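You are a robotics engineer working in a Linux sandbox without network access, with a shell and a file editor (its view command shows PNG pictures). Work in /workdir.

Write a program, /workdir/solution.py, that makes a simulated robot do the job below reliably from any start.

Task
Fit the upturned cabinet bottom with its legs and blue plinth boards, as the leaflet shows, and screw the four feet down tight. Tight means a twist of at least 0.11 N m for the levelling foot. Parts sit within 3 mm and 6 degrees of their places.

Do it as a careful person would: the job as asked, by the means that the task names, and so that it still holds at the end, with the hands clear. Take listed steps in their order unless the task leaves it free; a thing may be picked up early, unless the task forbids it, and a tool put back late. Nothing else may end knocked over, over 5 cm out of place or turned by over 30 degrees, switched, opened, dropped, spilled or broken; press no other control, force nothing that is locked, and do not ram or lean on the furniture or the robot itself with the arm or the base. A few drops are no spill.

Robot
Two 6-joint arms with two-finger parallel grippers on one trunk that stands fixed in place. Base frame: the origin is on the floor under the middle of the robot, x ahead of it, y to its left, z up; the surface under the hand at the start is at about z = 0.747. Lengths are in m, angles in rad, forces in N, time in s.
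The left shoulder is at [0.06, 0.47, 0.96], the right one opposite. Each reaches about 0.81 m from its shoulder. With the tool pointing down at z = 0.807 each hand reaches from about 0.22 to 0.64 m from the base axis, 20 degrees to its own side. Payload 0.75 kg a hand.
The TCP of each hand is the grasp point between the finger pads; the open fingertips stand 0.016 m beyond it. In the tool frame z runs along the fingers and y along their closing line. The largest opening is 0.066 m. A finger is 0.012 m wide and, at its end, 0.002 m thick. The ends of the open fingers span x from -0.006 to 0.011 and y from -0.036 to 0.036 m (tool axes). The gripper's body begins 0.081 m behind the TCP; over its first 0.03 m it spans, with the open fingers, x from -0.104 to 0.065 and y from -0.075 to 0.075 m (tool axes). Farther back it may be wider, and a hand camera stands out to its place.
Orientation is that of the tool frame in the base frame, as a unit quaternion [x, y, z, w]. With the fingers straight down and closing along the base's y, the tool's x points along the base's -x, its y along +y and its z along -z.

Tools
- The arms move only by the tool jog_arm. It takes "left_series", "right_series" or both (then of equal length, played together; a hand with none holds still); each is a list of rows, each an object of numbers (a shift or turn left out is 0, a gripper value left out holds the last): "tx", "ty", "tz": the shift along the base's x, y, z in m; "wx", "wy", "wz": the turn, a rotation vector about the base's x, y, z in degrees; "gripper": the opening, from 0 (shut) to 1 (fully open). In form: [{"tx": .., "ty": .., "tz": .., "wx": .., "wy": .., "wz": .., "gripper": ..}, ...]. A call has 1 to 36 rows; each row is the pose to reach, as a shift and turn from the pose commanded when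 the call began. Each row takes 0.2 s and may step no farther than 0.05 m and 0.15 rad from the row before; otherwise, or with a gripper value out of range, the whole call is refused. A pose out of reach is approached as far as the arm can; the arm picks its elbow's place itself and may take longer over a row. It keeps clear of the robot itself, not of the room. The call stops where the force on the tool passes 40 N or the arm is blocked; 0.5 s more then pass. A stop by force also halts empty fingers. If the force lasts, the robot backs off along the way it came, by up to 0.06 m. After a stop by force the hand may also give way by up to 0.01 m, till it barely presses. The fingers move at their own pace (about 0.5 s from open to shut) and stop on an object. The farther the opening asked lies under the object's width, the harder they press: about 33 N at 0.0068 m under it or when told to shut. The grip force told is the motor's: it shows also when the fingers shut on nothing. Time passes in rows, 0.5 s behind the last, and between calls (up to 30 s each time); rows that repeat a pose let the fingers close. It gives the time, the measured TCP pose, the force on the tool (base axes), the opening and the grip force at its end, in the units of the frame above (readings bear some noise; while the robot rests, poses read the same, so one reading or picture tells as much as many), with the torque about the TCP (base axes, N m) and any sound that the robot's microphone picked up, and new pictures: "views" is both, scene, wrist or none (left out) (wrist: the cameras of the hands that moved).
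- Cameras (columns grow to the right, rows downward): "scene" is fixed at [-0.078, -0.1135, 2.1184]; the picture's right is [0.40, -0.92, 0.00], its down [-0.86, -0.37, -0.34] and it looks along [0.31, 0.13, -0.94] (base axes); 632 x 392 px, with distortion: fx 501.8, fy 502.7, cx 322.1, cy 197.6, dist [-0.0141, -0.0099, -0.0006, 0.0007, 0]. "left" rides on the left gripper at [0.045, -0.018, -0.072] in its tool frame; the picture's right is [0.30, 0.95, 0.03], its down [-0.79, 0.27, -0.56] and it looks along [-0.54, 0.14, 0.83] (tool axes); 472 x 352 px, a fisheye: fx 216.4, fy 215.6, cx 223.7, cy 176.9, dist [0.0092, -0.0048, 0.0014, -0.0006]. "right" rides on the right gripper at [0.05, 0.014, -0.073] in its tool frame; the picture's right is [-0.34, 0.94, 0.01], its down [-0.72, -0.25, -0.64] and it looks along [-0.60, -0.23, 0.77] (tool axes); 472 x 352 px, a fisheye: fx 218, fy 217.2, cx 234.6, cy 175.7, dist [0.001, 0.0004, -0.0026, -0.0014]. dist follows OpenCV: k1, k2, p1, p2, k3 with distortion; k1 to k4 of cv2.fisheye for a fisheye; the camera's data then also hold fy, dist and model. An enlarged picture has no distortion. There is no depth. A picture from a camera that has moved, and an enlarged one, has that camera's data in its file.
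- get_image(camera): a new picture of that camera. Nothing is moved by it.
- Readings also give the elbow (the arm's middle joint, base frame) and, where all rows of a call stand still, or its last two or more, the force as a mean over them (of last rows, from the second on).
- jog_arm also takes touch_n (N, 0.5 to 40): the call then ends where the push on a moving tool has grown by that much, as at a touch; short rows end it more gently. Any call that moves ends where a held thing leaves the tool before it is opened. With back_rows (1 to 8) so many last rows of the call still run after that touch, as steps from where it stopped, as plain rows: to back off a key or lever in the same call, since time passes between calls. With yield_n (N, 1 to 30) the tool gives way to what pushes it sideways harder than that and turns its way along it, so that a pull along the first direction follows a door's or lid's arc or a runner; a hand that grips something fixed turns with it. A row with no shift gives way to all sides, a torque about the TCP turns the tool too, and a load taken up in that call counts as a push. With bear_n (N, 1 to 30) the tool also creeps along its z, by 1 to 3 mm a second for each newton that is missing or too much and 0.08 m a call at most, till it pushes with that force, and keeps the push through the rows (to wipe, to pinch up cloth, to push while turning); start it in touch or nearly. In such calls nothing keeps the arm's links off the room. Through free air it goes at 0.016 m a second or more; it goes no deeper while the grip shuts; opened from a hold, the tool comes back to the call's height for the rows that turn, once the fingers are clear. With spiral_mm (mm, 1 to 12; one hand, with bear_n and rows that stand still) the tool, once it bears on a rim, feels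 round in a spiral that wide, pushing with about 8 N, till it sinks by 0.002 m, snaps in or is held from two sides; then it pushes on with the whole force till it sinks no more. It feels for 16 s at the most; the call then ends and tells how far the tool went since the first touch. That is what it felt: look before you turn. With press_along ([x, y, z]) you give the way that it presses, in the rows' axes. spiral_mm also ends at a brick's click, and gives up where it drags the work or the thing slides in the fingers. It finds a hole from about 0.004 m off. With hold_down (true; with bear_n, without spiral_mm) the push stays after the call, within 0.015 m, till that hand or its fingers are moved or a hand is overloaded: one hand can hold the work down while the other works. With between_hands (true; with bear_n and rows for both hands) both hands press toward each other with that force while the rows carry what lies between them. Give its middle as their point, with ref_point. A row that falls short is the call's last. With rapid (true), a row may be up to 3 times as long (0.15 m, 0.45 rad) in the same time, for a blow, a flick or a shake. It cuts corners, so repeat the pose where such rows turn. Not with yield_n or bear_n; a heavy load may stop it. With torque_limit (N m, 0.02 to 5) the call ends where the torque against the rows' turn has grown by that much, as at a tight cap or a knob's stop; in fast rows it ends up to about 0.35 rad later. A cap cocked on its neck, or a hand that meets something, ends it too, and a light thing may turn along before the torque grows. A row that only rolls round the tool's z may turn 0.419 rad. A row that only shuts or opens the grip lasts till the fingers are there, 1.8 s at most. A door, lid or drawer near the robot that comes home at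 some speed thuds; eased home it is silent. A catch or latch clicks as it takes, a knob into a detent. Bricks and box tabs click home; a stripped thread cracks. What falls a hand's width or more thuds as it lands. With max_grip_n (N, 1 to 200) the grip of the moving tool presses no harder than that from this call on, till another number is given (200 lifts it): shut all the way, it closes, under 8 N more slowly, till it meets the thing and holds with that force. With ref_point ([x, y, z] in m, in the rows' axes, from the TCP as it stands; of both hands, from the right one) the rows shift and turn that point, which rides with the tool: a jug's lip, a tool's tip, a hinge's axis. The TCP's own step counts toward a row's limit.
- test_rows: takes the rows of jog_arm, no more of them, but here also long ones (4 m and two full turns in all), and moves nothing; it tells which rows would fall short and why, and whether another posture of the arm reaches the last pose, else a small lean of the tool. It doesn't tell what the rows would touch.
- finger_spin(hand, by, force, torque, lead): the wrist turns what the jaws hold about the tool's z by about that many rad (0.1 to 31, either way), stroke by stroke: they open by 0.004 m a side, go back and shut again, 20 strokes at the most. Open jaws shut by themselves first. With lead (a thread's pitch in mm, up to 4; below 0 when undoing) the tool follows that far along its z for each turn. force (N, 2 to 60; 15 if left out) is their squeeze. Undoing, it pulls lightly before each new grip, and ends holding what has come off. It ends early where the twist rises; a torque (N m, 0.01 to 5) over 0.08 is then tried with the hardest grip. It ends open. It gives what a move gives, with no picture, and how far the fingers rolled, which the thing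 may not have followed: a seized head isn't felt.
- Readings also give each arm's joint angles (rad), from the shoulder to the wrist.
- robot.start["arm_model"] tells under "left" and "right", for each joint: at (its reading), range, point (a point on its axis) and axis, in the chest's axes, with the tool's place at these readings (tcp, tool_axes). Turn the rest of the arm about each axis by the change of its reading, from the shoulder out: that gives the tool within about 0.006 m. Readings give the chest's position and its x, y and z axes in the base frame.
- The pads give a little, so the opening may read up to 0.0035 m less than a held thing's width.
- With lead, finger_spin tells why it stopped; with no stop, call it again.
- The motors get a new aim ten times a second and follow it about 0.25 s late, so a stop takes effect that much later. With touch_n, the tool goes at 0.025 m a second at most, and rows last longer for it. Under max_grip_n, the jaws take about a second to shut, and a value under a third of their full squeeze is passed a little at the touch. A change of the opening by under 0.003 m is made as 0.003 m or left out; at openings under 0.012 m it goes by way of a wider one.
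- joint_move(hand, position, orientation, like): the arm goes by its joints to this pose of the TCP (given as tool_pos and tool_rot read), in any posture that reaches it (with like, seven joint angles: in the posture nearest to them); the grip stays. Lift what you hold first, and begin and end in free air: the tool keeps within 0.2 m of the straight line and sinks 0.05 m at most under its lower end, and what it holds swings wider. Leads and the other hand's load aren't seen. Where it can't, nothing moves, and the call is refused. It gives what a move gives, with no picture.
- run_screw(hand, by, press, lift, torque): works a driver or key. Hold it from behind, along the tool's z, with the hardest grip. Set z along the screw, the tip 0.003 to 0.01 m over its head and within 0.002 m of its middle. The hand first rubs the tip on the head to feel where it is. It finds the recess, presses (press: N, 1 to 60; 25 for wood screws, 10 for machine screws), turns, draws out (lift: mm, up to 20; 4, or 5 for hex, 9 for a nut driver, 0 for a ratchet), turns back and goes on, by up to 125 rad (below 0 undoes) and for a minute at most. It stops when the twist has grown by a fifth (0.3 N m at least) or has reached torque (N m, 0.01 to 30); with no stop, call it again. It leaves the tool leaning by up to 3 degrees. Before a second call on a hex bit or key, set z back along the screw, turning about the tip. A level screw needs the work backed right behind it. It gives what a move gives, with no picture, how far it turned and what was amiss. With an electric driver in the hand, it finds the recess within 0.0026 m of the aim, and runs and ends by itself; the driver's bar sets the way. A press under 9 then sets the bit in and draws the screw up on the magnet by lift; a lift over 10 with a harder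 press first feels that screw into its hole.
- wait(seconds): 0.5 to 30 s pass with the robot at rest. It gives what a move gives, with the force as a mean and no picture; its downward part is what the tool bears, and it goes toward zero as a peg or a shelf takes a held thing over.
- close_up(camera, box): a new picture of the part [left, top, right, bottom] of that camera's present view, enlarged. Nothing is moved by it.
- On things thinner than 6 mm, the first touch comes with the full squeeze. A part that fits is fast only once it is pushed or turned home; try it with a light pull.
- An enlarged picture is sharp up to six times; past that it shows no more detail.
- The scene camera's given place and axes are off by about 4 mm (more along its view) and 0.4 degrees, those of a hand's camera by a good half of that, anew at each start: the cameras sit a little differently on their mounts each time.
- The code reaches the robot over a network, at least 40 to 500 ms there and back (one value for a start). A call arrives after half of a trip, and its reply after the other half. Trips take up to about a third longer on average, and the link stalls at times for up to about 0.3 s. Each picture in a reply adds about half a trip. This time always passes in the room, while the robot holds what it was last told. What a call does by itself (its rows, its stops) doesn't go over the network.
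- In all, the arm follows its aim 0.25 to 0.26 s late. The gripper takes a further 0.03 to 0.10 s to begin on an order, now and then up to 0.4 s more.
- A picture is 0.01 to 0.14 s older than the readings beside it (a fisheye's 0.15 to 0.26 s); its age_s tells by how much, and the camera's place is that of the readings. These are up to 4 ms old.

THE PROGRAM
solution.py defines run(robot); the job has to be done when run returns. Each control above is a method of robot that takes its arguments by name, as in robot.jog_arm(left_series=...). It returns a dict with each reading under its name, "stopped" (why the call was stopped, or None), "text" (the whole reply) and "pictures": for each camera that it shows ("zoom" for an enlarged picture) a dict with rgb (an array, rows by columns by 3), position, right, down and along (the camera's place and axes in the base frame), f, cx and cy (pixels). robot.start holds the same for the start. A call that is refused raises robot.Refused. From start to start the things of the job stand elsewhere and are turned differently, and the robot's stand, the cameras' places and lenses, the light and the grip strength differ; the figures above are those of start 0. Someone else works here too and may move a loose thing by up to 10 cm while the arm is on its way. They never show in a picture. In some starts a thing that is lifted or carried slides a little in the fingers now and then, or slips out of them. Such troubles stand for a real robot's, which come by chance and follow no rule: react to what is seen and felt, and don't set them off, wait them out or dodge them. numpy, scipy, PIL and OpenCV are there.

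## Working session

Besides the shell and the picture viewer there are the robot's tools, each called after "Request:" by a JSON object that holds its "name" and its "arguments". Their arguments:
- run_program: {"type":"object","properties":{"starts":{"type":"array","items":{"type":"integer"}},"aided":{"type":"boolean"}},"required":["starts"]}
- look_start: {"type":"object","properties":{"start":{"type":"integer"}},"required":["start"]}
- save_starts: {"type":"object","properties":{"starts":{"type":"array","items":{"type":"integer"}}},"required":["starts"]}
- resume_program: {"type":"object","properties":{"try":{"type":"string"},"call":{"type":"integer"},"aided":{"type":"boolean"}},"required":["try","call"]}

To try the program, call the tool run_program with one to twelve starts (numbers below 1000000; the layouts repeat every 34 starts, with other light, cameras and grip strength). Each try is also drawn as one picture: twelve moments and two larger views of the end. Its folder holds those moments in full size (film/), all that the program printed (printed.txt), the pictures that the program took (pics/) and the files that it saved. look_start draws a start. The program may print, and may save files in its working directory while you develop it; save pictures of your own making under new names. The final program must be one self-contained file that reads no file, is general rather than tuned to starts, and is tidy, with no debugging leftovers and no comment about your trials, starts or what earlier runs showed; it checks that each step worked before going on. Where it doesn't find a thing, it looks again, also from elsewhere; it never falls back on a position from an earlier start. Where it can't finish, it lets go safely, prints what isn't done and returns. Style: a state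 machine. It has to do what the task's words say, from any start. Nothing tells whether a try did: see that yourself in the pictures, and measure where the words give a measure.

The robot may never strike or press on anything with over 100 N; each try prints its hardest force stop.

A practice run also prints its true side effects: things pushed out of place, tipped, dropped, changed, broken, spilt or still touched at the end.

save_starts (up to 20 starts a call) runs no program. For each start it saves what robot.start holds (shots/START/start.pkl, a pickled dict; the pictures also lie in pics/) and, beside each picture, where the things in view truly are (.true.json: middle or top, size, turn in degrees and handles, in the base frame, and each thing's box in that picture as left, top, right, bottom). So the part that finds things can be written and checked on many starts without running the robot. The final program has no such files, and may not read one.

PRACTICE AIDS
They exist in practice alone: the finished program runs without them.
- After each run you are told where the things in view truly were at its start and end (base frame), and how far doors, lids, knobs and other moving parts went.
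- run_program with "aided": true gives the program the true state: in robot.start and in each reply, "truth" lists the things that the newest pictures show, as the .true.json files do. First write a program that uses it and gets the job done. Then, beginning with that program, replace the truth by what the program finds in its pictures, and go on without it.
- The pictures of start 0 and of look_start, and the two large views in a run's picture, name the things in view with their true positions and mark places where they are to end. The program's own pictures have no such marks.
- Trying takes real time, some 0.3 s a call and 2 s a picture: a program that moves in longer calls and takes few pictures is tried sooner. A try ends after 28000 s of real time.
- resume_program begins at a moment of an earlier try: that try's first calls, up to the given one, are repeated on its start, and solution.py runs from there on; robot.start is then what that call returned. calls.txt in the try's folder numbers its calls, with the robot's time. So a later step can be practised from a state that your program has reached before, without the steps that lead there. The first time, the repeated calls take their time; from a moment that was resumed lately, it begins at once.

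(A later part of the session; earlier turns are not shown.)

```bash
cd /workdir && cat src/i_job.py
```

```text
# ---------------------------------------------------------------- the job

# Arm, point looked at (mm on the panel), distance, and turn of the view against the panel.
STATIONS = (('left', 60, 110, 0.28, -45), ('left', 240, 80, 0.38, 10), ('left', 340, 30, 0.36, -85),
            ('right', -20, 60, 0.32, 0), ('right', -220, 60, 0.36, 0), ('right', -320, -10, 0.34, 80))
SAFE_HEIGHT = 0.115
HOVER = 0.04
GOOD_FIT = 0.55
THREAD_PITCH = 3 * MM
TWIST = 0.17
TIME_LIMIT = 6000

# The pushes in newtons with which a part is tried in its place, and then sent home.
PUSHES = dict(socket=(8, 22, 30), leg=(8, 22, 30), long=(5, 9, 15, 24), short=(3.5, 4.5, 8, 14), foot=(4,))


class Job:
    """The state machine: each state is a method that returns the next one."""

    def __init__(self, robot):
        self.arms = {side: Arm(robot, side) for side in ('left', 'right')}
        self.arms['left'].other, self.arms['right'].other = self.arms['right'], self.arms['left']
        self.kit = Kit()
        self.arm = self.arms['left']
        self.level = 0.9
        self.sightings, self.surveys = [], 0
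        self.slot = self.part = self.move = self.spot = None
        self.rng = np.random.default_rng(1)

    # ---- moving

    def use(self, arm):
        """Makes this arm the working one, and parks the other over its own side."""
        other = self.arm = arm.other
        park = pose(rot(0.5 * np.sign(other.chain.shoulder[1]) * Z) @ DOWN,
                    other.chain.shoulder * [1, 1.2, 1] + [0.2, 0, 0.16])
        if norm(gap(other.T, park)[:3]) > 0.05:
            self.travel(park)
        self.arm = arm

    def travel(self, T, width=None):
        """Goes to a pose over all that stands on the table; tells whether it got there."""
        arm, riders = self.arm, hand_points(FULL_OPEN)[0]
        if arm.held is not None:
            riders = np.r_[riders, apply(inv(arm.T) @ arm.carried, self.shape.corners)]
        return not arm.swing(T, riders, self.level, width)['stopped']

    def withdraw(self, distance=HOVER):
        return not self.arm.line(shift(-distance * way_in(self.arm.T)) @ self.arm.T, 0.008)['stopped']

    def hover(self, goal, height, tries=3):
        """Holds the carried part over a goal."""
        self.arm.poise(self.arm.tool_for(shift(height * Z) @ goal), point=self.tip, within=1.1 * MM, tries=tries)

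    def press(self, goal, force, step, stop=-4 * MM):
        """Pushes the carried part down to so far over a goal; tells how high it ends."""
        self.arm.push(self.arm.tool_for(shift(stop * Z) @ goal), self.tip, force, step)
        return self.offset(goal)[2]

    def offset(self, goal):
        return gap(goal, self.arm.carried, at(goal, self.leads.mean(0)))

    @property
    def leads(self):
        return self.slot.leads * self.kit.k * MM

    @property
    def depth(self):
        return self.slot.depth * self.kit.k * MM

    @property
    def tip(self):
        """The carried part's leading point in the tool's frame."""
        return at(inv(self.arm.T) @ self.arm.carried, self.leads.mean(0))

    @property
    def shape(self):
        return self.kit.shapes[self.part.kind]

    @property
    def grasps(self):
        return self.kit.grasps(self.part.kind)

    @property
    def holding(self):
        return -5 * MM < self.arm.width - self.grasps.width < 2.5 * MM

    # ---- seeing

    def sight_panel(self, view, fit):
        """Keeps a view of the panel for the calibration, if the fit is a good one."""
        if fit.score < 0.7 or fit.count < 120:
            return False
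        T = fit.T if fit.T[1, 0] > 0 else fit.T @ turn(np.pi * Z)
        self.sightings.append((view, inv(T) @ view.T, self.kit.k, fit.noise()))
        self.calibrate(T if len(self.sightings) == 1 else self.kit.P)
        return True

    def calibrate(self, guess):
        """Finds the panel's pose and the kit's scale that suit all sightings best, and both arms' errors."""
        def surprises(x):
            P, found, last = pose(rot(x[3] * Z), x[:3]), [[(x[4] - 0.96) / 0.04]], {}
            for arm in self.arms.values():
                arm.calibration.reset()
            for view, camera, k, noise in self.sightings:
                calibration, q = view.arm.calibration, view.arm.chain.angles(view.reading)
                calibration.moved(q - last.get(view.arm, q))
                last[view.arm] = q
                measured = P @ pose(camera[:3, :3], camera[:3, 3] * x[4] / k)
                found.append(calibration.update(view.reading, measured, noise, P[:3, 3]))
                view.T = calibration.camera(view.reading)
            return np.concatenate(found)
        x = np.r_[guess[:3, 3], heading(guess[:3, 0]), self.kit.k]
        for _ in range(2):
            now = surprises(x)
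            slope = np.array([surprises(x + step) - now for step in 1e-4 * np.eye(5)]).T / 1e-4
            x = x - np.linalg.lstsq(slope, now, rcond=None)[0]
        surprises(x)
        self.kit.settle(pose(rot(x[3] * Z), x[:3]), x[4])
        self.level = x[2] + SAFE_HEIGHT

    def fix(self, views, others):
        """Corrects the working arm's calibration by where its camera sees the work."""
        arm, P, work = self.arm, self.kit.P, self.kit.work()
        pivot = at(P, work.middle)
        doubt = 2 * arm.calibration.doubt(arm.reading, pivot) + covariance(0.5 * MM, 0.002)
        fit = search(work, P, views, doubt, others, tries=3000, keep=3)
        if fit.score < 0.5 and fit.count > 150:
            wide = search(work, P, views, doubt + SLIDE, others, tries=30000)
            if wide.score > max(fit.score + 0.08, 0.5):
                fit = wide
                for each in self.arms.values():
                    each.calibration.loosen()
        if fit.score < 0.45 or fit.count < 80:
            return False
        arm.calibration.update(arm.reading, P @ inv(fit.T) @ arm.camera, fit.noise(), pivot)
        for view in views:
            view.T = arm.camera
        return True

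    def fit_part(self, T, views, spread, others=Solids(), tries=6000):
        """The fit of the present part round a pose. A foot is round, so its turn is kept as it was."""
        if self.part.kind != 'foot':
            return search(self.shape, T, views, spread, others, tries)
        fit = search(self.shape, T, views, spread + covariance(0, [0, 0, 0.2], T[:3, :3]), others, tries)
        fit.T = fit.T @ turn((T[:3, 2] @ gap(fit.T, T)[3:]) * Z)
        return fit

    def locate(self, views, spread):
        """The fit of the present part where it lies. A socket looks much the same after a quarter turn."""
        part, others = self.part, self.kit.solids(self.part).near(self.part.T[:3, 3], 0.15)
        fit = self.fit_part(part.T, views, spread, others)
        if part.kind == 'socket':
            turned = self.fit_part(part.T @ turn(np.pi / 2 * Z), views, spread, others)
            return turned if turned.score > fit.score + 0.06 else fit
        return fit

    def check_hand(self):
        """Sees how the part sits in the hand, and the hand over the work; gives the closer view."""
        arm = self.arm
        whole = arm.look()
        close = arm.zoom(np.r_[apply(self.move.goal, self.shape.corners), apply(arm.carried, self.shape.corners)], 40)
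        spread = covariance([4 * MM, 1.0 * MM, 5 * MM], [0.02, 0.07, 0.02], arm.T[:3, :3])
        fit = self.fit_part(arm.carried, [close], spread)
        if fit.score < GOOD_FIT:
            fit = max(fit, self.fit_part(arm.carried, [close], 8 * spread, tries=40000), key=lambda f: f.score)
        if fit.score > 0.45:
            arm.held = inv(arm.camera) @ fit.T
        self.fix([whole, close], self.shape.solids.moved(arm.carried) + self.kit.loose_solids(self.part))
        return close

    def sight_opening(self, view):
        """The goal, moved as far as the parts that it goes into sit off their places."""
        kit, goal = self.kit, self.move.goal
        points = apply(shift(self.depth * Z) @ goal, self.leads)
        shifts = np.zeros_like(points)
        for i, mate in enumerate(map(kit.mate, points)):
            if mate:
                home = kit.homes(mate)[0]
                others = kit.work(mate).solids.moved(kit.P) + self.shape.solids.moved(self.arm.carried)
                play = covariance([0.7 * MM, 0.7 * MM, 0.2 * MM], [0.005, 0.005, 0.01])
                fit = refine(kit.shapes[mate.kind], home, [view], play, others, (4, 3, 2, 1.5))
                shifts[i] = (at(fit.T @ inv(home), points[i]) - points[i]) * [1, 1, 0] * (fit.score > 0.5)
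        arms = points - points.mean(0)
        yaw = np.cross(arms, shifts).sum(0) / ((arms ** 2).sum() + 1e-9)
        return nudge(goal, np.r_[shifts.mean(0), yaw], points.mean(0))

    def scan(self, views, spot=None, radius=0.0):
        """Adds the missing parts that these views show."""
        kit = self.kit
        scout = Scout(kit, views, spot, radius)
        fitted = [kit.shapes[s.kind].solids.moved(kit.homes(s)[0]) for s in kit.slots if s.done]
        scout.explain(sum(fitted, kit.loose_solids()))
        kit.loose += scout.find(kit.missing())

    def let_down(self):
        self.kit.letdowns.append((self.part.kind, self.kit.middle(self.part), self.part.T @ self.move.grasp))

    def lose(self, spot):
        """Gives up what was known of the present part, and looks for it round a spot."""
        self.kit.loose.remove(self.part)
        self.arm.held, self.spot = None, spot
        return self.inspect

    # ---- planning

    def slot_costs(self, costs):
        """A foot's place counts only where the hand can go on to turn it."""
        if self.slot.kind != 'foot':
            return costs
        lengths = run_lengths(np.isfinite(costs))
        return costs + np.where(lengths > 2, 6 / np.maximum(lengths, 1), np.inf)

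    def stops(self, part, terrain):
        kit = self.kit
        return resting_places(part.kind, kit.shapes[part.kind], kit.P, kit.k, terrain, part.T[2, 2] < 0.5)

    def plan(self, part, with_stops):
        kit, arms = self.kit, list(self.arms.values())
        grasps, terrain, goals = kit.grasps(part.kind), kit.terrain(part), kit.homes(self.slot)
        if kit.started(self.slot, part):
            goals = goals[[norm(gap(goals, part.T)[:, 3:]).argmin()]]
            if part.kind == 'foot':
                return plan_stroke(arms, grasps, part.T, goals[0], terrain)
        start = cost_table(arms, grasps, part.T[None], terrain, grasps.opening)[0] - (part is self.part)
        start += np.tile(kit.shunning(part.T @ grasps.poses), 2) + max(0, 4 - part.evidence)
        rise = self.slot.rise * MM
        ends = self.slot_costs(cost_table(arms, grasps, goals, terrain, grasps.width + 9 * MM, rise))
        if not with_stops:
            return plan_move(arms, grasps, start, goals, ends)
        stops, tolls = self.stops(part, terrain)
        between = cost_table(arms, grasps, stops, terrain, grasps.opening)
        return plan_move(arms, grasps, start, goals, ends, stops, between, tolls)

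    # ---- states

    def gauge(self):
        """Measures how each camera sits on its hand, if need be against other backgrounds."""
        for arm in self.arms.values():
            arm.grip(FULL_OPEN)
            for yaw in (0.6, -0.6, 1.2, 0):
                if arm.gauge():
                    break
                self.use(arm)
                self.travel(arm.vantage(np.array([0.4, arm.chain.shoulder[1] / 3, 0.775]), 0.36, yaw))
        return self.seek_panel

    def seek_panel(self):
        for side, x, y in (('left', 0.45, 0.1), ('left', 0.58, 0.1), ('left', 0.45, 0.3), ('right', 0.45, -0.1)):
            self.use(self.arms[side])
            self.travel(self.arm.vantage(np.array([x, y, 0.775]), 0.38, 0), FULL_OPEN)
            view = self.arm.look()
            if self.sight_panel(view, find_panel(view, self.kit.shapes['panel'], 0.775)):
                return self.survey
        return self.finish

    def survey(self):
        """Looks over the whole kit; the first time it also calibrates, later it looks from other places."""
        kit, first = self.kit, self.surveys == 0
        views = [s[0] for s in self.sightings if first]
        for side, *station in STATIONS:
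            x, y, distance, yaw = station + (not first) * self.rng.normal(size=4) * [50, 60, 0.02, 30]
            self.use(self.arms[side])
            arm = self.arm
            self.travel(arm.vantage(kit.point(x, y), distance, heading(kit.P[:3, 0]) + (yaw - 90) * DEG), FULL_OPEN)
            view = arm.look()
            views.append(view)
            panel, doubt = kit.shapes['panel'], 2 * arm.calibration.doubt(arm.reading, kit.P[:3, 3])
            if not first:
                self.fix([view], kit.loose_solids())
            elif not self.sight_panel(view, search(panel, kit.P, [view], doubt, tries=30000)):
                self.sight_panel(view, find_panel(view, panel, kit.P[2, 3]))
        self.surveys += 1
        kit.loose = [part for part in kit.loose if kit.started(self.slot, part)]
        self.scan(views)
        return self.choose

    def inspect(self):
        """Looks round one spot from three sides."""
        self.use(min(self.arms.values(), key=lambda arm: norm(arm.chain.shoulder - self.spot) - 0.05 * (arm is self.arm)))
        arm, views = self.arm, []
        outward = heading(self.spot - arm.chain.shoulder) + self.rng.uniform(-0.3, 0.3)
        for yaw, distance in ((-1.2, 0.24), (0, 0.28), (1.2, 0.24)):
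            target = np.r_[self.spot[:2], self.kit.P[2, 3]] - 0.03 * rot((outward + yaw) * Z) @ X
            self.travel(arm.vantage(target, distance, outward + yaw), FULL_OPEN)
            views.append(arm.look())
            self.fix(views[-1:], self.kit.loose_solids())
        self.scan(views, self.spot, 0.16)
        return self.choose

    def choose(self):
        """Plans the next move for the first open slot. Parts that lie on the panel come first."""
        kit = self.kit
        slot = self.slot = next((slot for slot in kit.slots if not slot.done), None)
        if slot is None or self.arm.clock > TIME_LIMIT or slot.moves > 70:
            return self.finish
        slot.moves += 1
        parts = [part for part in kit.loose if part.kind == slot.kind]
        for group in ([part for part in parts if kit.started(slot, part)], list(filter(kit.on_panel, parts)), parts):
            moves = [self.plan(part, False) for part in group]
            if all(move.cost > 5 for move in moves):
                moves = [self.plan(part, True) for part in group]
            if any(np.isfinite(move.cost) for move in moves):
                self.move, self.part = min(zip(moves, group), key=lambda pair: pair[0].cost)
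                return self.approach
        return self.survey if self.surveys < 6 else self.finish

    def approach(self):
        """Brings the open hand over the part, and looks until the part stays where the hand expects it."""
        self.use(self.move.arm)
        arm, part, planned = self.arm, self.part, self.part.T
        way = way_in(part.T @ self.move.grasp)
        self.travel(shift(-1.3 * HOVER * way) @ part.T @ self.move.grasp, self.grasps.opening)
        tilt = 0.04 if part.T[2, 2] > 0.999 else 0.12
        for attempt in range(5):
            fit = self.locate([arm.zoom(apply(part.T, self.shape.corners), 45)], covariance(6 * MM, [tilt, tilt, 0.08]))
            if fit.score < GOOD_FIT:
                break
            step, change = gap(part.T, fit.T, self.kit.middle(part)), gap(planned, fit.T, self.kit.middle(part))
            part.T, part.evidence = fit.T, max(part.evidence, 4)
            if norm(change[:3]) > 0.015 or norm(change[3:]) > 0.2:
                return self.choose
            if attempt and norm(step[:3]) < 2.5 * MM:
                return self.grasp
            arm.poise(shift(-0.8 * HOVER * way) @ part.T @ self.move.grasp, way)
        self.let_down()
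        return self.verify if self.kit.started(self.slot, part) else self.lose(self.kit.middle(part))

    def grasp(self):
        arm, part, T = self.arm, self.part, self.part.T @ self.move.grasp
        if arm.descend(T, way_in(T)):
            arm.grip(0)
            if self.holding:
                meant = inv(self.move.grasp)
                across_pads = gap(meant, inv(arm.T) @ part.T, np.zeros(3)) * [1, 0, 1, 0, 1, 0]
                arm.held = inv(arm.calibration.bracket()) @ nudge(meant, across_pads, np.zeros(3))
                if self.move.final and self.kit.started(self.slot, part):
                    return self.screw if part.kind == 'foot' else self.seat
                return self.carry
            arm.grip(self.grasps.opening)
        self.withdraw()
        self.let_down()
        return self.choose

    def carry(self):
        arm, move = self.arm, self.move
        above = shift((0.02 + move.final * self.depth) * Z) @ move.goal
        arrived = self.withdraw() and self.travel(arm.tool_for(above))
        if not arrived and self.holding:
            self.travel(arm.tool_for(above))
        if not self.holding:
            return self.lose(arm.T[:3, 3])
        self.check_hand()
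        return self.enter if move.final else self.set_down

    def stow(self):
        """Picks a free place for the part in the hand."""
        arm, terrain = self.arm, self.kit.terrain(self.part)
        stops, tolls = self.stops(self.part, terrain)
        costs = pose_costs(arm, arm.tool_for(stops), terrain, self.grasps.opening) + tolls
        costs += self.rng.uniform(0, 0.5, len(costs))
        self.move = Move(costs.min(), arm, self.move.grasp, stops[costs.argmin()], False)
        return self.carry

    def set_down(self):
        self.hover(self.move.goal, 6 * MM, tries=2)
        height = self.press(self.move.goal, 2.5, 3 * MM)
        if not self.holding:
            return self.lose(self.arm.T[:3, 3])
        return self.release if height < 7 * MM or self.arm.load else self.stow

    def enter(self):
        """Lines the part up with its opening, and feels whether it goes in."""
        slot, depth = self.slot, self.depth
        attempt = slot.tries % 9
        slot.tries += 1
        if attempt == 8:
            return self.stow
        self.hover(self.move.goal, depth + 8 * MM, tries=1)
        aim = shift((attempt > 1) * MM * rot(2.4 * slot.tries * Z) @ X) @ self.sight_opening(self.check_hand())
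        self.hover(aim, depth + 4.5 * MM, tries=4)
        height = self.press(aim, PUSHES[slot.kind][0] * (1 + attempt / 8), 3.5 * MM, depth - 7 * MM)
        self.part.T = shift(height * Z) @ aim
        if not self.holding:
            return self.slipped
        if height > depth - 2.5 * MM:
            return self.back_out
        slot.turned = 0.0
        return self.screw if slot.kind == 'foot' else self.seat

    def seat(self):
        """Pushes the part home, and harder only while it is seen to go straight."""
        goal = self.move.goal
        aim = shift(gap(self.part.T, goal)[2] * Z) @ self.part.T
        for force in PUSHES[self.slot.kind][1:]:
            height = self.press(aim, force, 5 * MM)
            if not self.holding:
                return self.slipped
            if height > 2 * MM:
                self.check_hand()
            if self.offset(goal)[2] < 2 * MM:
                return self.release
            if norm((apply(self.arm.carried, self.leads) - apply(goal, self.leads))[:, :2]).max() > 2.2 * MM:
                break
        return self.back_out

    def back_out(self):
        arm = self.arm
        arm.relax()
        arm.line(shift((self.depth + 8 * MM - self.offset(self.move.goal)[2]) * Z) @ arm.T, 0.005)
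        return self.enter if self.holding else self.slipped

    def slipped(self):
        """The part has left the hand at its slot."""
        self.part.T, self.arm.held = shift(self.depth / 3 * Z) @ self.move.goal, None
        self.arm.grip(self.grasps.width + 9 * MM)
        self.withdraw()
        return self.verify

    def screw(self):
        """Turns the foot as far as the arm can, or until it takes the full twist. The first two turns go fast."""
        arm, slot, T = self.arm, self.slot, self.part.T
        first = arm.carried
        tools = sweep(arm.tool_for(pose(rot(heading(first[:3, 0]) * Z), T[:3, 3])), T[:3, 3], FULL_TURN)
        tools = shift(np.outer(FULL_TURN / (2 * np.pi), -THREAD_PITCH * Z)) @ tools
        count = max(6, 3 + stroke_lengths(arm, tools, self.kit.terrain(self.part), self.grasps.width + 9 * MM)[3])
        rows = [i for i in range(1, count) if i % 2 == 0 or slot.turned + FULL_TURN[i] > 800 * DEG]
        stopped = arm.wind(tools[rows], self.tip, PUSHES['foot'][0], torque_limit=TWIST)['stopped']
        turned = wrap(heading(first[:3, 0]) - heading(arm.carried[:3, 0]) - 170 * DEG) + 170 * DEG
        slot.turned += turned
        slot.twists = ('torque' in str(stopped)) * (1 + slot.twists * (turned < 35 * DEG))
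        return self.release

    def release(self):
        arm = self.arm
        arm.relax()
        self.part.T, arm.held = arm.carried, None
        arm.grip(self.grasps.width + 9 * MM)
        self.withdraw()
        return self.verify if self.move.final and (self.part.kind != 'foot' or self.slot.twists > 1) else self.choose

    def verify(self):
        """Sees whether the part stands in its slot and how far in, if need be from other sides."""
        arm, kit, part, slot = self.arm, self.kit, self.part, self.slot
        outward = heading(kit.middle(part) - arm.chain.shoulder)
        for yaw in (0, -0.8, 0.8):
            if yaw:
                self.travel(arm.vantage(kit.middle(part), 0.2, outward + yaw), FULL_OPEN)
            views = [arm.look(), arm.zoom(apply(part.T, self.shape.corners), 60)]
            self.fix(views, kit.loose_solids())
            fit = self.locate(views, covariance([2 * MM, 2 * MM, 6 * MM], 0.03))
            if fit.score > 0.48:
                break
        else:
            return self.lose(kit.middle(part))
        part.T, misfit = fit.T, kit.misfit(slot, fit.T)
        fast = slot.twists > 1 if part.kind == 'foot' else abs(misfit[5]) < 4 * DEG
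        if fast and norm(misfit[:2]) < 2.5 * MM and abs(misfit[2]) < 2.2 * MM and norm(misfit[3:5]) < 4 * DEG:
            slot.done = True
            kit.loose.remove(part)
        return self.choose

    def finish(self):
        self.use(self.arm.other)
        self.use(self.arm.other)
        undone = [slot.name for slot in self.kit.slots if not slot.done]
        print('Not done: ' + ', '.join(undone) if undone else 'All parts are fitted and the feet are tight.')


def run(robot):
    state = Job(robot).gauge
    while state:
        state = state()
```

```bash
cd /workdir && cat src/e_arm.py src/f_plan.py
```

```text
# ---------------------------------------------------------------- one arm with its gripper and camera

FULL_OPEN = 0.066
DOWN = np.diag([-1.0, 1.0, -1.0])
DEAD_BAND = np.array([4.5, 11.5, 7.0, 2.3, 1.0, 6.0]) * 1e-3

# The ends of a finger's straight edges in millimetres, in the tool's frame with y counted from the pad.
FINGER_EDGES = np.array([[(-1.53, 0, 15.01), (-27.18, 7.01, -56.71)], [(-1.5, 0, 15.62), (8.0, 0, 15.74)],
                         [(8.55, 1.75, 15.41), (17.24, 20.81, -28.21)], [(1.08, 2.12, -5.17), (-17.66, 7.17, -57.69)],
                         [(2.76, 2.22, -5.39), (10.69, 6.05, -44.87)], [(-16.0, 7.07, -56.01), (3.0, 7.21, -56.02)]])


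def finger_wires(width):
    rows = []
    for side in (-1, 1):
        for a, b in (FINGER_EDGES * MM + width / 2 * Y) * [1, side, 1]:
            points = a + np.outer(spaced(0.08, 0.92, min(0.14, 2.5 * MM / norm(b - a))), b - a)
            rows.append(rows_of(points, unit(b - a), -side * Y, -side * Y, 0))
    return Shape(edges=np.vstack(rows), faces=rows_of([(0.05, 0, -0.07)], Z, ANY))


def finger_section(z):
    """Lowest x, highest x and thickness of a finger at this place along the tool."""
    d = 16 * MM - z
    return -2 * MM - 0.35 * d, 9.5 * MM + 0.23 * d, min(2.2 * MM + 0.43 * d, 30 * MM)


def finger_solids(width):
    solids = Solids()
    ends = np.array([16, 10, 3, -5, -15, -27, -42, -60]) * MM
    for z1, z0 in zip(ends, ends[1:]):
        x0, x1, thick = finger_section(z0)
        for side in (-1, 1):
            solids += Solids.box((x0, side * (width / 2 + (16 * MM - z1) / 11), z0),
                                 (x1, side * (width / 2 + thick), z1 + MM))
    for side in (-1, 1):
        solids += Solids.box((-15 * MM, side * (width / 2 + 2 * MM), -81 * MM), (15 * MM, side * 75 * MM, -57 * MM))
    return solids


class Arm:
    """Moves one hand to poses given in the world that the cameras see."""

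    def __init__(self, robot, side):
        self.robot, self.side, self.other = robot, side, None
        start = robot.start
        self.chain = Chain(start['arm_model'][side], np.array(start['chest position']))
        self.play, self.held = np.zeros(6), None
        self.reading = self._read(start)
        self.told_mount = inv(self.reading) @ View(start['pictures'][side]).T
        self.calibration = Calibration(self.chain, self.told_mount)
        self._absorb(start)
        self._anchor()
        self.lens = self._view(start['pictures'][side])

    def _read(self, reply):
        return pose(Rotation.from_quat(reply[self.side + '_tool_rot']).as_matrix(), reply[self.side + '_tool_pos'])

    def _absorb(self, reply):
        before, self.reading = self.reading, self._read(reply)
        self.calibration.moved(self.chain.angles(self.reading) - self.chain.angles(before))
        self.clock, self.width = reply['clock'], reply[self.side + '_gripper_width']
        self.force = np.array(reply[self.side + '_force'])
        self.torque = np.array(reply[self.side + '_torque'])

    @property
    def T(self):
        return self.calibration.tool(self.reading)

    @property
    def camera(self):
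        return self.calibration.camera(self.reading)

    def slack(self, T):
        return self.chain.slack(self.calibration.reading_for(T))

    def _command(self, q, play):
        return self.chain.tool(q + play - self.chain.sag(q))

    def _anchor(self):
        """Takes the place where the arm has come to rest as the one that it was sent to."""
        self.command, self.load = self._command(self.chain.angles(self.reading), self.play), 0.0

    def jog(self, steps, width=None, **options):
        """Plays rows given as steps from the present command, and keeps track of that command."""
        rows = [dict(zip(('tx', 'ty', 'tz', 'wx', 'wy', 'wz'), map(float, np.r_[s[:3], s[3:] / DEG]))) for s in steps]
        if width is not None:
            rows[0]['gripper'] = float(np.clip(width / FULL_OPEN, 0, 1))
        reply = self.robot.jog_arm(**{self.side + '_series': rows}, **options)
        self._absorb(reply)
        self.command = nudge(self.command, np.asarray(steps[-1], float))
        if reply['stopped']:
            self.other._absorb(reply)
            for arm in (self, self.other):
                arm.play = arm.play / 2
                arm._anchor()
        return reply

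    def follow(self, joints, width=None, free=True, **options):
        """Moves through these joint readings, making up for the joints' friction and sag."""
        plays = [self.play]
        for change in np.diff(np.r_[[self.chain.angles(self.reading)], joints], axis=0):
            plays.append(np.clip(plays[-1] + 8 * change, -DEAD_BAND, DEAD_BAND))
        path = [self.command]
        for command in self._command(joints, np.array(plays[1:])):
            last, step = path[-1], gap(path[-1], command)
            n = int(np.ceil(max(norm(step[:3]) / 0.048, norm(step[3:]) / 0.145, 0.1)))
            path += [nudge(last, step * i / n) for i in range(1, n + 1)]
        for i in range(1, len(path), 36):
            reply = self.jog(gap(self.command, np.array(path[i:i + 36])), width, **options)
            if reply['stopped']:
                return reply
        self.play = plays[-1]
        if free:
            error = gap(self.chain.tool(joints[-1]), self.reading)
            self.command = nudge(self.command, (0.7 if norm(error[:3]) < 4 * MM else 0.9) * error)
        return reply

    def joints(self, T):
        return self.chain.angles(self.calibration.reading_for(T), 2.5 * MM)

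    def straight(self, T, pace, start=None):
        """The joint readings along a straight line to a pose, at so much a row."""
        here = self.T if start is None else start
        step = gap(here, T)
        n = int(np.ceil(max(norm(step[:3]) / pace, norm(step[3:]) / min(0.12, 8 * pace), 0.1)))
        return self.joints(nudge(here, np.outer(np.arange(1, n + 1) / n, step)))

    def swing(self, T, riders, level, width=None):
        """Goes to a pose by the joints, keeping these points of the tool over a level on the way."""
        def raised(poses):
            return shift(np.maximum(level - apply(poses, riders)[..., 2].min(-1), 0)[..., None] * Z) @ poses
        here = self.T
        a, b = self.joints(raised(here)), self.joints(raised(T))
        n = int(abs(b - a) @ [17, 17, 12, 6, 6, 7] / 1.3) + 1
        across = self.calibration.tool(self.chain.tool(a + np.outer(np.arange(1, n + 1) / n, b - a)))
        return self.follow(np.r_[self.straight(raised(here), 0.02), self.joints(raised(across)),
                                 self.straight(T, 0.02, raised(T))], width)

    def vantage(self, target, distance, yaw):
        """A pose from which the camera has the target in the part of its picture that the fingers leave free."""
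        mount = self.calibration.mount
        outward = rot(heading(target - self.chain.shoulder) * Z) @ -Y
        R = rot(np.outer(np.arange(0, 61, 5) * DEG, outward)) @ rot(yaw * Z) @ DOWN
        poses = pose(R, target - R @ at(mount, distance * unit(np.array([0, -0.33, 1]))))
        return poses[np.minimum(self.slack(poses), 0.015).argmax()]

    def line(self, T, pace=0.02, width=None, **options):
        return self.follow(self.straight(T, pace), width, **options)

    def poise(self, T, way=-Z, point=(0, 0, 0), within=1.5 * MM, tries=3):
        """Comes to a pose with every joint already turning as it will along the way beyond."""
        q = self.joints(T)
        onward = self.joints(shift(5 * MM * way) @ T) - q
        run_up = onward + np.where(onward < -2e-4, -1, 1) * (0.4 * DEAD_BAND + 0.003)
        for _ in range(tries):
            lead_in = self.straight(self.chain.tool(q - run_up) @ inv(self.chain.tool(q)) @ T, 0.015)[:-1]
            if self.follow(np.r_[lead_in, q - np.outer([1, 1, 0.6, 0.3, 0, 0], run_up)])['stopped']:
                break
            error = gap(self.T, T, at(self.T, point))
            if norm(np.cross(error[:3], way)) < within and abs(error[:3] @ way) < 3 * MM and norm(error[3:]) < 0.7 * DEG:
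                break
            if self.force @ way < -12:
                break

    def descend(self, T, way):
        """Goes along the way to a pose, with a second go if it ends off it; tells whether it got there."""
        for _ in range(2):
            stopped = self.line(T, 0.008, free=False)['stopped']
            short = gap(self.T, T)[:3] @ way
            if stopped or (short > 3 * MM and self.force @ way < -9):
                return False
            self._anchor()
            if abs(short) < 2.5 * MM:
                break
        return short < 5 * MM

    def push(self, T, point, force, step):
        """Goes down toward a pose, pressing harder where it is held up, up to this force.

        Each joint is led by what the force bends it, so that nothing is shoved sideways."""
        levers = self.chain.levers(T, point) @ -Z
        bend = levers * self.chain.SOFTNESS
        stiffness = 1 / (levers @ bend)
        left = (at(self.T, point) - at(T, point))[2]
        for _ in range(40):
            if self.load >= force or left < 0:
                break
            stride = min(step, (force - self.load) / stiffness + MM, left + MM)
            q = self.joints(shift((left - stride / 2) * Z) @ T) + bend * (self.load + stiffness * stride / 2)
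            if self.follow(np.array([q, q]), free=False)['stopped']:
                break
            before, left = left, (at(self.T, point) - at(T, point))[2]
            self.load = max(0.0, self.load + stiffness * (stride - before + left))

    def wind(self, poses, point, force, **options):
        """Goes through these poses while bearing down on a point of the tool with this force."""
        bend = np.array([self.chain.levers(T, point) @ -Z for T in poses]) * self.chain.SOFTNESS
        return self.follow(self.joints(poses) + force * bend, free=False, **options)

    def relax(self):
        """Stops pressing, and stays where it is."""
        self.play, self.load = np.zeros(6), 0.0
        step = gap(self.command, self._command(self.chain.angles(self.reading), self.play))
        self.jog(np.outer([0.33, 0.67, 1], step))

    def grip(self, width, **options):
        return self.jog(np.zeros((2, 6)), width, **options)

    @property
    def carried(self):
        """The pose of the part in the hand; held is that pose as the camera sees it."""
        return self.camera @ self.held

    def tool_for(self, T):
        return T @ inv(self.held) @ inv(self.calibration.bracket())

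    def _view(self, picture):
        view = View(picture)
        view.arm = self
        view.reading = self.reading = view.T @ inv(self.told_mount)
        view.shade(finger_solids(self.width).moved(inv(self.calibration.bracket())))
        view.T = self.camera
        return view

    def look(self):
        self.lens = self._view(self.robot.get_image(camera=self.side)['pictures'][self.side])
        return self.lens

    def gauge(self):
        """Measures by the fingers how the camera truly sits on the hand; tells whether it saw them."""
        view = self.look()
        view.T, view.riders = self.told_mount, Solids()
        fit = search(finger_wires(self.width), pose(), [view], covariance(2.7 * MM, 0.005), tries=8000)
        if fit.score > 0.72:
            self.calibration.remount(inv(fit.T) @ self.told_mount)
        return fit.score > 0.72

    def zoom(self, points, margin=12):
        """An enlarged picture that holds these points."""
        self.lens.T = self.camera
        uv = np.clip(self.lens.project(points), 0, self.lens.size)
        half = np.clip((uv.max(0) - uv.min(0)).max() / 2 + margin, 60, 172)
        middle = np.clip((uv.max(0) + uv.min(0)) / 2, half, self.lens.size - half)
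        box = [int(c) for c in np.r_[middle - half, middle + half]]
        return self._view(self.robot.close_up(camera=self.side, box=box)['pictures']['zoom'])


# ---------------------------------------------------------------- room to move, grasps and regrasps

FULL_TURN = np.arange(0, 360, 4) * DEG


class Terrain:
    """A map of heights that tells how far points are from whatever stands on the table."""

    CELL = 1.5 * MM
    CORNER = np.array([0.05, -0.75])
    RADII = np.array([0, 1, 2, 3, 4, 6, 8, 11]) * CELL

    def __init__(self, solids, ground):
        self.height = np.full((620, 1100), ground, np.float32)
        for T, half, is_round in zip(solids.T, solids.half, solids.is_round):
            extent = abs(T[:2, :3]) @ half
            low, high = self._cells(T[:2, 3] - extent), self._cells(T[:2, 3] + extent) + 1
            window = self.height[low[0]:high[0], low[1]:high[1]]
            xy = (np.stack(np.indices(window.shape), -1) + low) * self.CELL + self.CORNER
            p, up = (xy - T[:2, 3]) @ T[:2, :3], np.where(abs(T[2, :3]) < 1e-6, 1e-6, T[2, :3])
            a, b = (-half - 0.3 * MM - p) / up, (half + 0.3 * MM - p) / up
            top = np.maximum(a, b).min(-1)
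            hit = np.minimum(a, b).max(-1) < top
            if is_round and abs(up[2]) > 0.98:
                hit &= norm(p[..., :2]) < half[0] + MM
            np.maximum(window, np.where(hit, top + T[2, 3], 0), out=window, casting='unsafe')
        sizes = np.rint(2 * self.RADII / self.CELL).astype(int) + 1
        self.grown = np.stack([cv2.dilate(self.height, cv2.getStructuringElement(cv2.MORPH_ELLIPSE, (n, n)))
                               for n in sizes], -1)

    def _cells(self, xy):
        return np.clip(np.rint((xy - self.CORNER) / self.CELL).astype(int), 0, np.array(self.height.shape) - 1)

    def heights(self, points):
        ij = self._cells(points[..., :2])
        return self.grown[ij[..., 0], ij[..., 1]]

    def clearance(self, points):
        above = points[..., 2:].astype(np.float32) - self.heights(points)
        beside = np.sqrt((np.maximum(above, 0) ** 2 + self.RADII.astype(np.float32) ** 2).min(-1))
        return np.where(above[..., 0] < 0, above[..., 0], beside)


def hand_points(width):
    """Points on the fingers and the gripper's body, and the room that each of them needs."""
    points = []
    for z in np.array([16, 10, 3, -5, -14, -24, -35, -47, -60, -75]) * MM:
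        x0, x1, thick = finger_section(max(z, -60 * MM))
        points += [(x, side * (width / 2 + y), z) for x in (x0, (x0 + x1) / 2, x1)
                   for y in (0, thick) for side in (-1, 1)]
    for x0, x1, y, z0, z1 in np.array([(-35, 35, 75, -111, -81), (-104, -35, 35, -150, -81),
                                       (35, 68, 33, -111, -59), (-38, 38, 38, -230, -150)]) * MM:
        xs, ys = (np.linspace(a, b, int((b - a) / 0.017) + 2) for a, b in ((x0, x1), (-y, y)))
        points += [(a, b, z1) for a in xs for b in ys]
        points += [(a, b, z0) for a in (x0, x1) for b in (-y, 0, y)]
    points = np.array(points)
    return points, np.interp(-points[:, 2], [-0.016, 0.03, 0.07], [1.0 * MM, 2.0 * MM, 5 * MM])


def way_in(T):
    """The steepest way down that lies in the plane of the finger pads."""
    return unit(T[2, 1] * T[:3, 1] - Z)


class Grasps:
    """The ways to hold one kind of part: the tool's poses in the part's frame, and their costs."""

    def __init__(self, kind, shape, k):
        d, pad = DIM, np.array([2, 0, 12] if kind == 'foot' else [3, 0, 7]) * MM
        if kind == 'socket':
            width, axes, spots = 2 * d['cup'], (X, Y), [((0, 0, 17.5), 0)]
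        elif kind == 'leg':
            width, axes, spots = 2 * d['leg'], (X, Y), [((0, 0, 54), 0), ((0, 0, 38), 0.5), ((0, 0, 17), 0.8)]
        elif kind == 'foot':
            width, spots = 2 * d['foot_r'], [((0, 0, 6), 0)]
            axes = [rot(i * np.pi / 12 * Z) @ X for i in range(12)]
        else:
            offsets = (0, 15, 30) if kind == 'short' else (0, 20, 40, 75, 105)
            width, axes = 2 * d['board'], (Y,)
            spots = [((s * x, 0, 53), (x / 45) ** 2) for x in offsets for s in ((-1, 1) if x else (1,))]
        self.width = width * k * MM
        self.opening = min(self.width + 16 * MM, FULL_OPEN)
        poses, costs = [], []
        leans = np.arange(-180, 180, 7.5) if kind in ('socket', 'leg', 'foot') else np.arange(-60, 61, 7.5)
        for (spot, cost), axis, side, lean in itertools.product(spots, axes, (-1, 1), leans):
            R = np.c_[np.cross(side * axis, -Z), side * axis, -Z] @ rot(lean * DEG * Y)
            poses.append(pose(R, np.array(spot) * k * MM - R @ pad))
            costs.append(cost)
        poses = np.array(poses)
        clear = shape.solids.distance(apply(poses, hand_points(self.width + 3 * MM)[0])).min(1) > 0.5 * MM
        self.poses, self.costs = poses[clear], np.array(costs)[clear]


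def pose_costs(arm, tools, terrain, opening, rise=0.05):
    """How awkward it is for an arm to bring its open hand to each of these poses from so far above."""
    shape, tools = tools.shape[:-2], tools.reshape(-1, 4, 4)
    costs = np.full(len(tools), np.inf)
    lean = np.arccos(np.clip(-tools[:, 2, 2], -1, 1))
    index = np.flatnonzero((lean < 62 * DEG) & (abs(tools[:, 2, 1]) < 0.8)
                           & (norm(arm.chain.wrist(tools) - arm.chain.shoulder) < arm.chain.reach + 0.03))
    if not len(index):
        return costs.reshape(shape)
    readings = arm.calibration.reading_for(tools[index], rounds=1)
    slack = np.minimum(arm.chain.slack(readings), arm.chain.slack(shift(rise * Z) @ readings) + 3 * MM)
    spin = arm.chain.angles(readings)[:, 5]
    index, spin, slack = index[slack > 0], spin[slack > 0], slack[slack > 0]
    points, needs = hand_points(opening)
    room = np.concatenate([np.zeros(0)] + [(terrain.clearance(apply(tools[index[i:i + 2000]], points)) - needs).min(1)
                                           for i in range(0, len(index), 2000)])
    costs[index] = np.where(room < 0, np.inf, (lean[index] / (30 * DEG)) ** 2 + 0.03 * spin ** 2
                            + 2 * np.maximum(1 - room / (4 * MM), 0) ** 2 + 2 * np.maximum(1 - slack / 0.015, 0) ** 2)
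    return costs.reshape(shape)


class Move:
    """One arm takes a part with this grasp and puts it at the goal; final tells a place from a stop on the way."""

    def __init__(self, cost, arm, grasp, goal, final):
        self.cost, self.arm, self.grasp, self.goal, self.final = cost, arm, grasp, goal, final


def cost_table(arms, grasps, poses, terrain, opening, rise=0.05):
    """A row of costs for each pose of a part, with a column for each arm and grasp."""
    tools = poses[:, None] @ grasps.poses
    return np.hstack([pose_costs(arm, tools, terrain, opening, rise) + grasps.costs / 2 for arm in arms])


def plan_move(arms, grasps, start, goals, ends, stops=(), between=None, tolls=None):
    """The first move of the cheapest way to one of the goals, if need be by way of stops.

    start, ends and between are the cost tables of the part's present pose, the goals and the stops."""
    poses, onward = goals, 1.5 * ends
    if len(stops):
        remaining = np.full(len(between), np.inf)
        for _ in range(3):
            by_grasp = np.minimum(onward.min(0), (between + remaining[:, None]).min(0))
            remaining = (between + by_grasp).min(1) + tolls
        poses, onward = np.r_[goals, stops], np.r_[onward, between + remaining[:, None]]
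    i, j = np.unravel_index((onward + start).argmin(), onward.shape)
    count = len(grasps.poses)
    return Move(onward[i, j] + start[j], arms[j // count], grasps.poses[j % count], poses[i], i < len(goals))


def sweep(T, axis, angles):
    """The poses that T passes in turning clockwise about the upright line through a point."""
    return nudge(T, np.outer(angles, np.r_[0, 0, 0, -Z]), axis)


def run_lengths(good):
    """For each place round a circle: how many good places follow one another from there on."""
    return np.cumprod([np.roll(good, -i, 0) for i in range(len(good))], 0).sum(0)


def stroke_lengths(arm, tools, terrain, opening):
    """For each pose of a sweep: through how many of the poses the hand can turn on from there."""
    return run_lengths(np.isfinite(pose_costs(arm, tools, terrain, opening, 0.035)) & (arm.slack(tools) > 4 * MM))


def plan_stroke(arms, grasps, T, seat, terrain):
    """The grasp from which a foot that stands in its leg can be turned farthest."""
    moves = []
    for arm, grasp in itertools.product(arms, grasps.poses[(grasps.poses[:, 0, 1] > 0.999) & (grasps.poses[:, 2, 2] < -0.5)]):
        tools = sweep(seat @ grasp, seat[:3, 3], FULL_TURN)
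        lengths = stroke_lengths(arm, tools, terrain, grasps.opening)
        cost = (1 + (np.arccos(min(1, -grasp[2, 2])) / (40 * DEG)) ** 2) / lengths.max() if lengths.max() > 5 else np.inf
        moves.append(Move(cost, arm, inv(pose(T[:3, :3], seat[:3, 3])) @ tools[lengths.argmax()], seat, True))
    return min(moves, key=lambda move: move.cost)


def resting_places(kind, shape, P, k, terrain, lying):
    """Free places on the kit board where a part can be put down, and the cost of using each."""
    flat = [(np.eye(3), 0.0 if kind != 'socket' else 3.0)]
    if lying and kind in ('leg', 'foot'):
        flat.append((rot(np.pi / 2 * X), 1.0))
    yaws = np.arange(0, 360, 30) * DEG
    spots = [(x, y) for x in range(-360, 361, 16) for y in (-120, -60, -20, 0, 20, 60, 114, 145, 176)]
    points = thin(shape.points, 120)
    poses, costs = [], []
    for (R, cost), level in itertools.product(flat, (0, MAT_Z)):
        turned = shape.points @ R.T
        low = turned[:, 2].min()
        sole = thin(shape.points[turned[:, 2] < low + 2.5 * MM], 16)
        centre = (turned.min(0) + turned.max(0)) / 2 * [1, 1, 0] + low * Z
        local = pose(t=np.c_[spots, np.full(len(spots), level)] * k * MM)[:, None] @ turn(np.outer(yaws, Z))
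        T = (P @ local @ pose(R, -centre)).reshape(-1, 4, 4)
        ground = (T @ np.r_[sole[0], 1])[:, 2, None]
        body = apply(T, points)
        free = (terrain.heights(body)[..., 4] < np.maximum(body[..., 2] - 4 * MM, ground + 3 * MM)).all(1)
        borne = (terrain.heights(apply(T, sole * 1.3))[..., 0] > ground - 3 * MM).all(1)
        poses.append(T[free & borne])
        costs.append(np.full(len(poses[-1]), cost))
    if kind == 'socket':
        T = np.array([P @ pose(rot(yaw * Z), np.array([x, 145, -4]) * k * MM)
                      for x in range(-120, 121, 15) for yaw in (0, np.pi)])
        free = (terrain.heights(apply(T, points))[..., 4] < T[:, 2, 3, None] + 3 * MM).all(1)
        poses.append(T[free])
        costs.append(np.zeros(free.sum()))
    poses, costs = np.concatenate(poses), np.concatenate(costs)
    index = np.argsort(norm(poses[:, :2, 3] - [0.33, 0]) + np.random.default_rng(0).uniform(0, 0.25, len(poses))
                       + 0.02 * costs)[:160]
    return poses[index], costs[index] + 3.0
```

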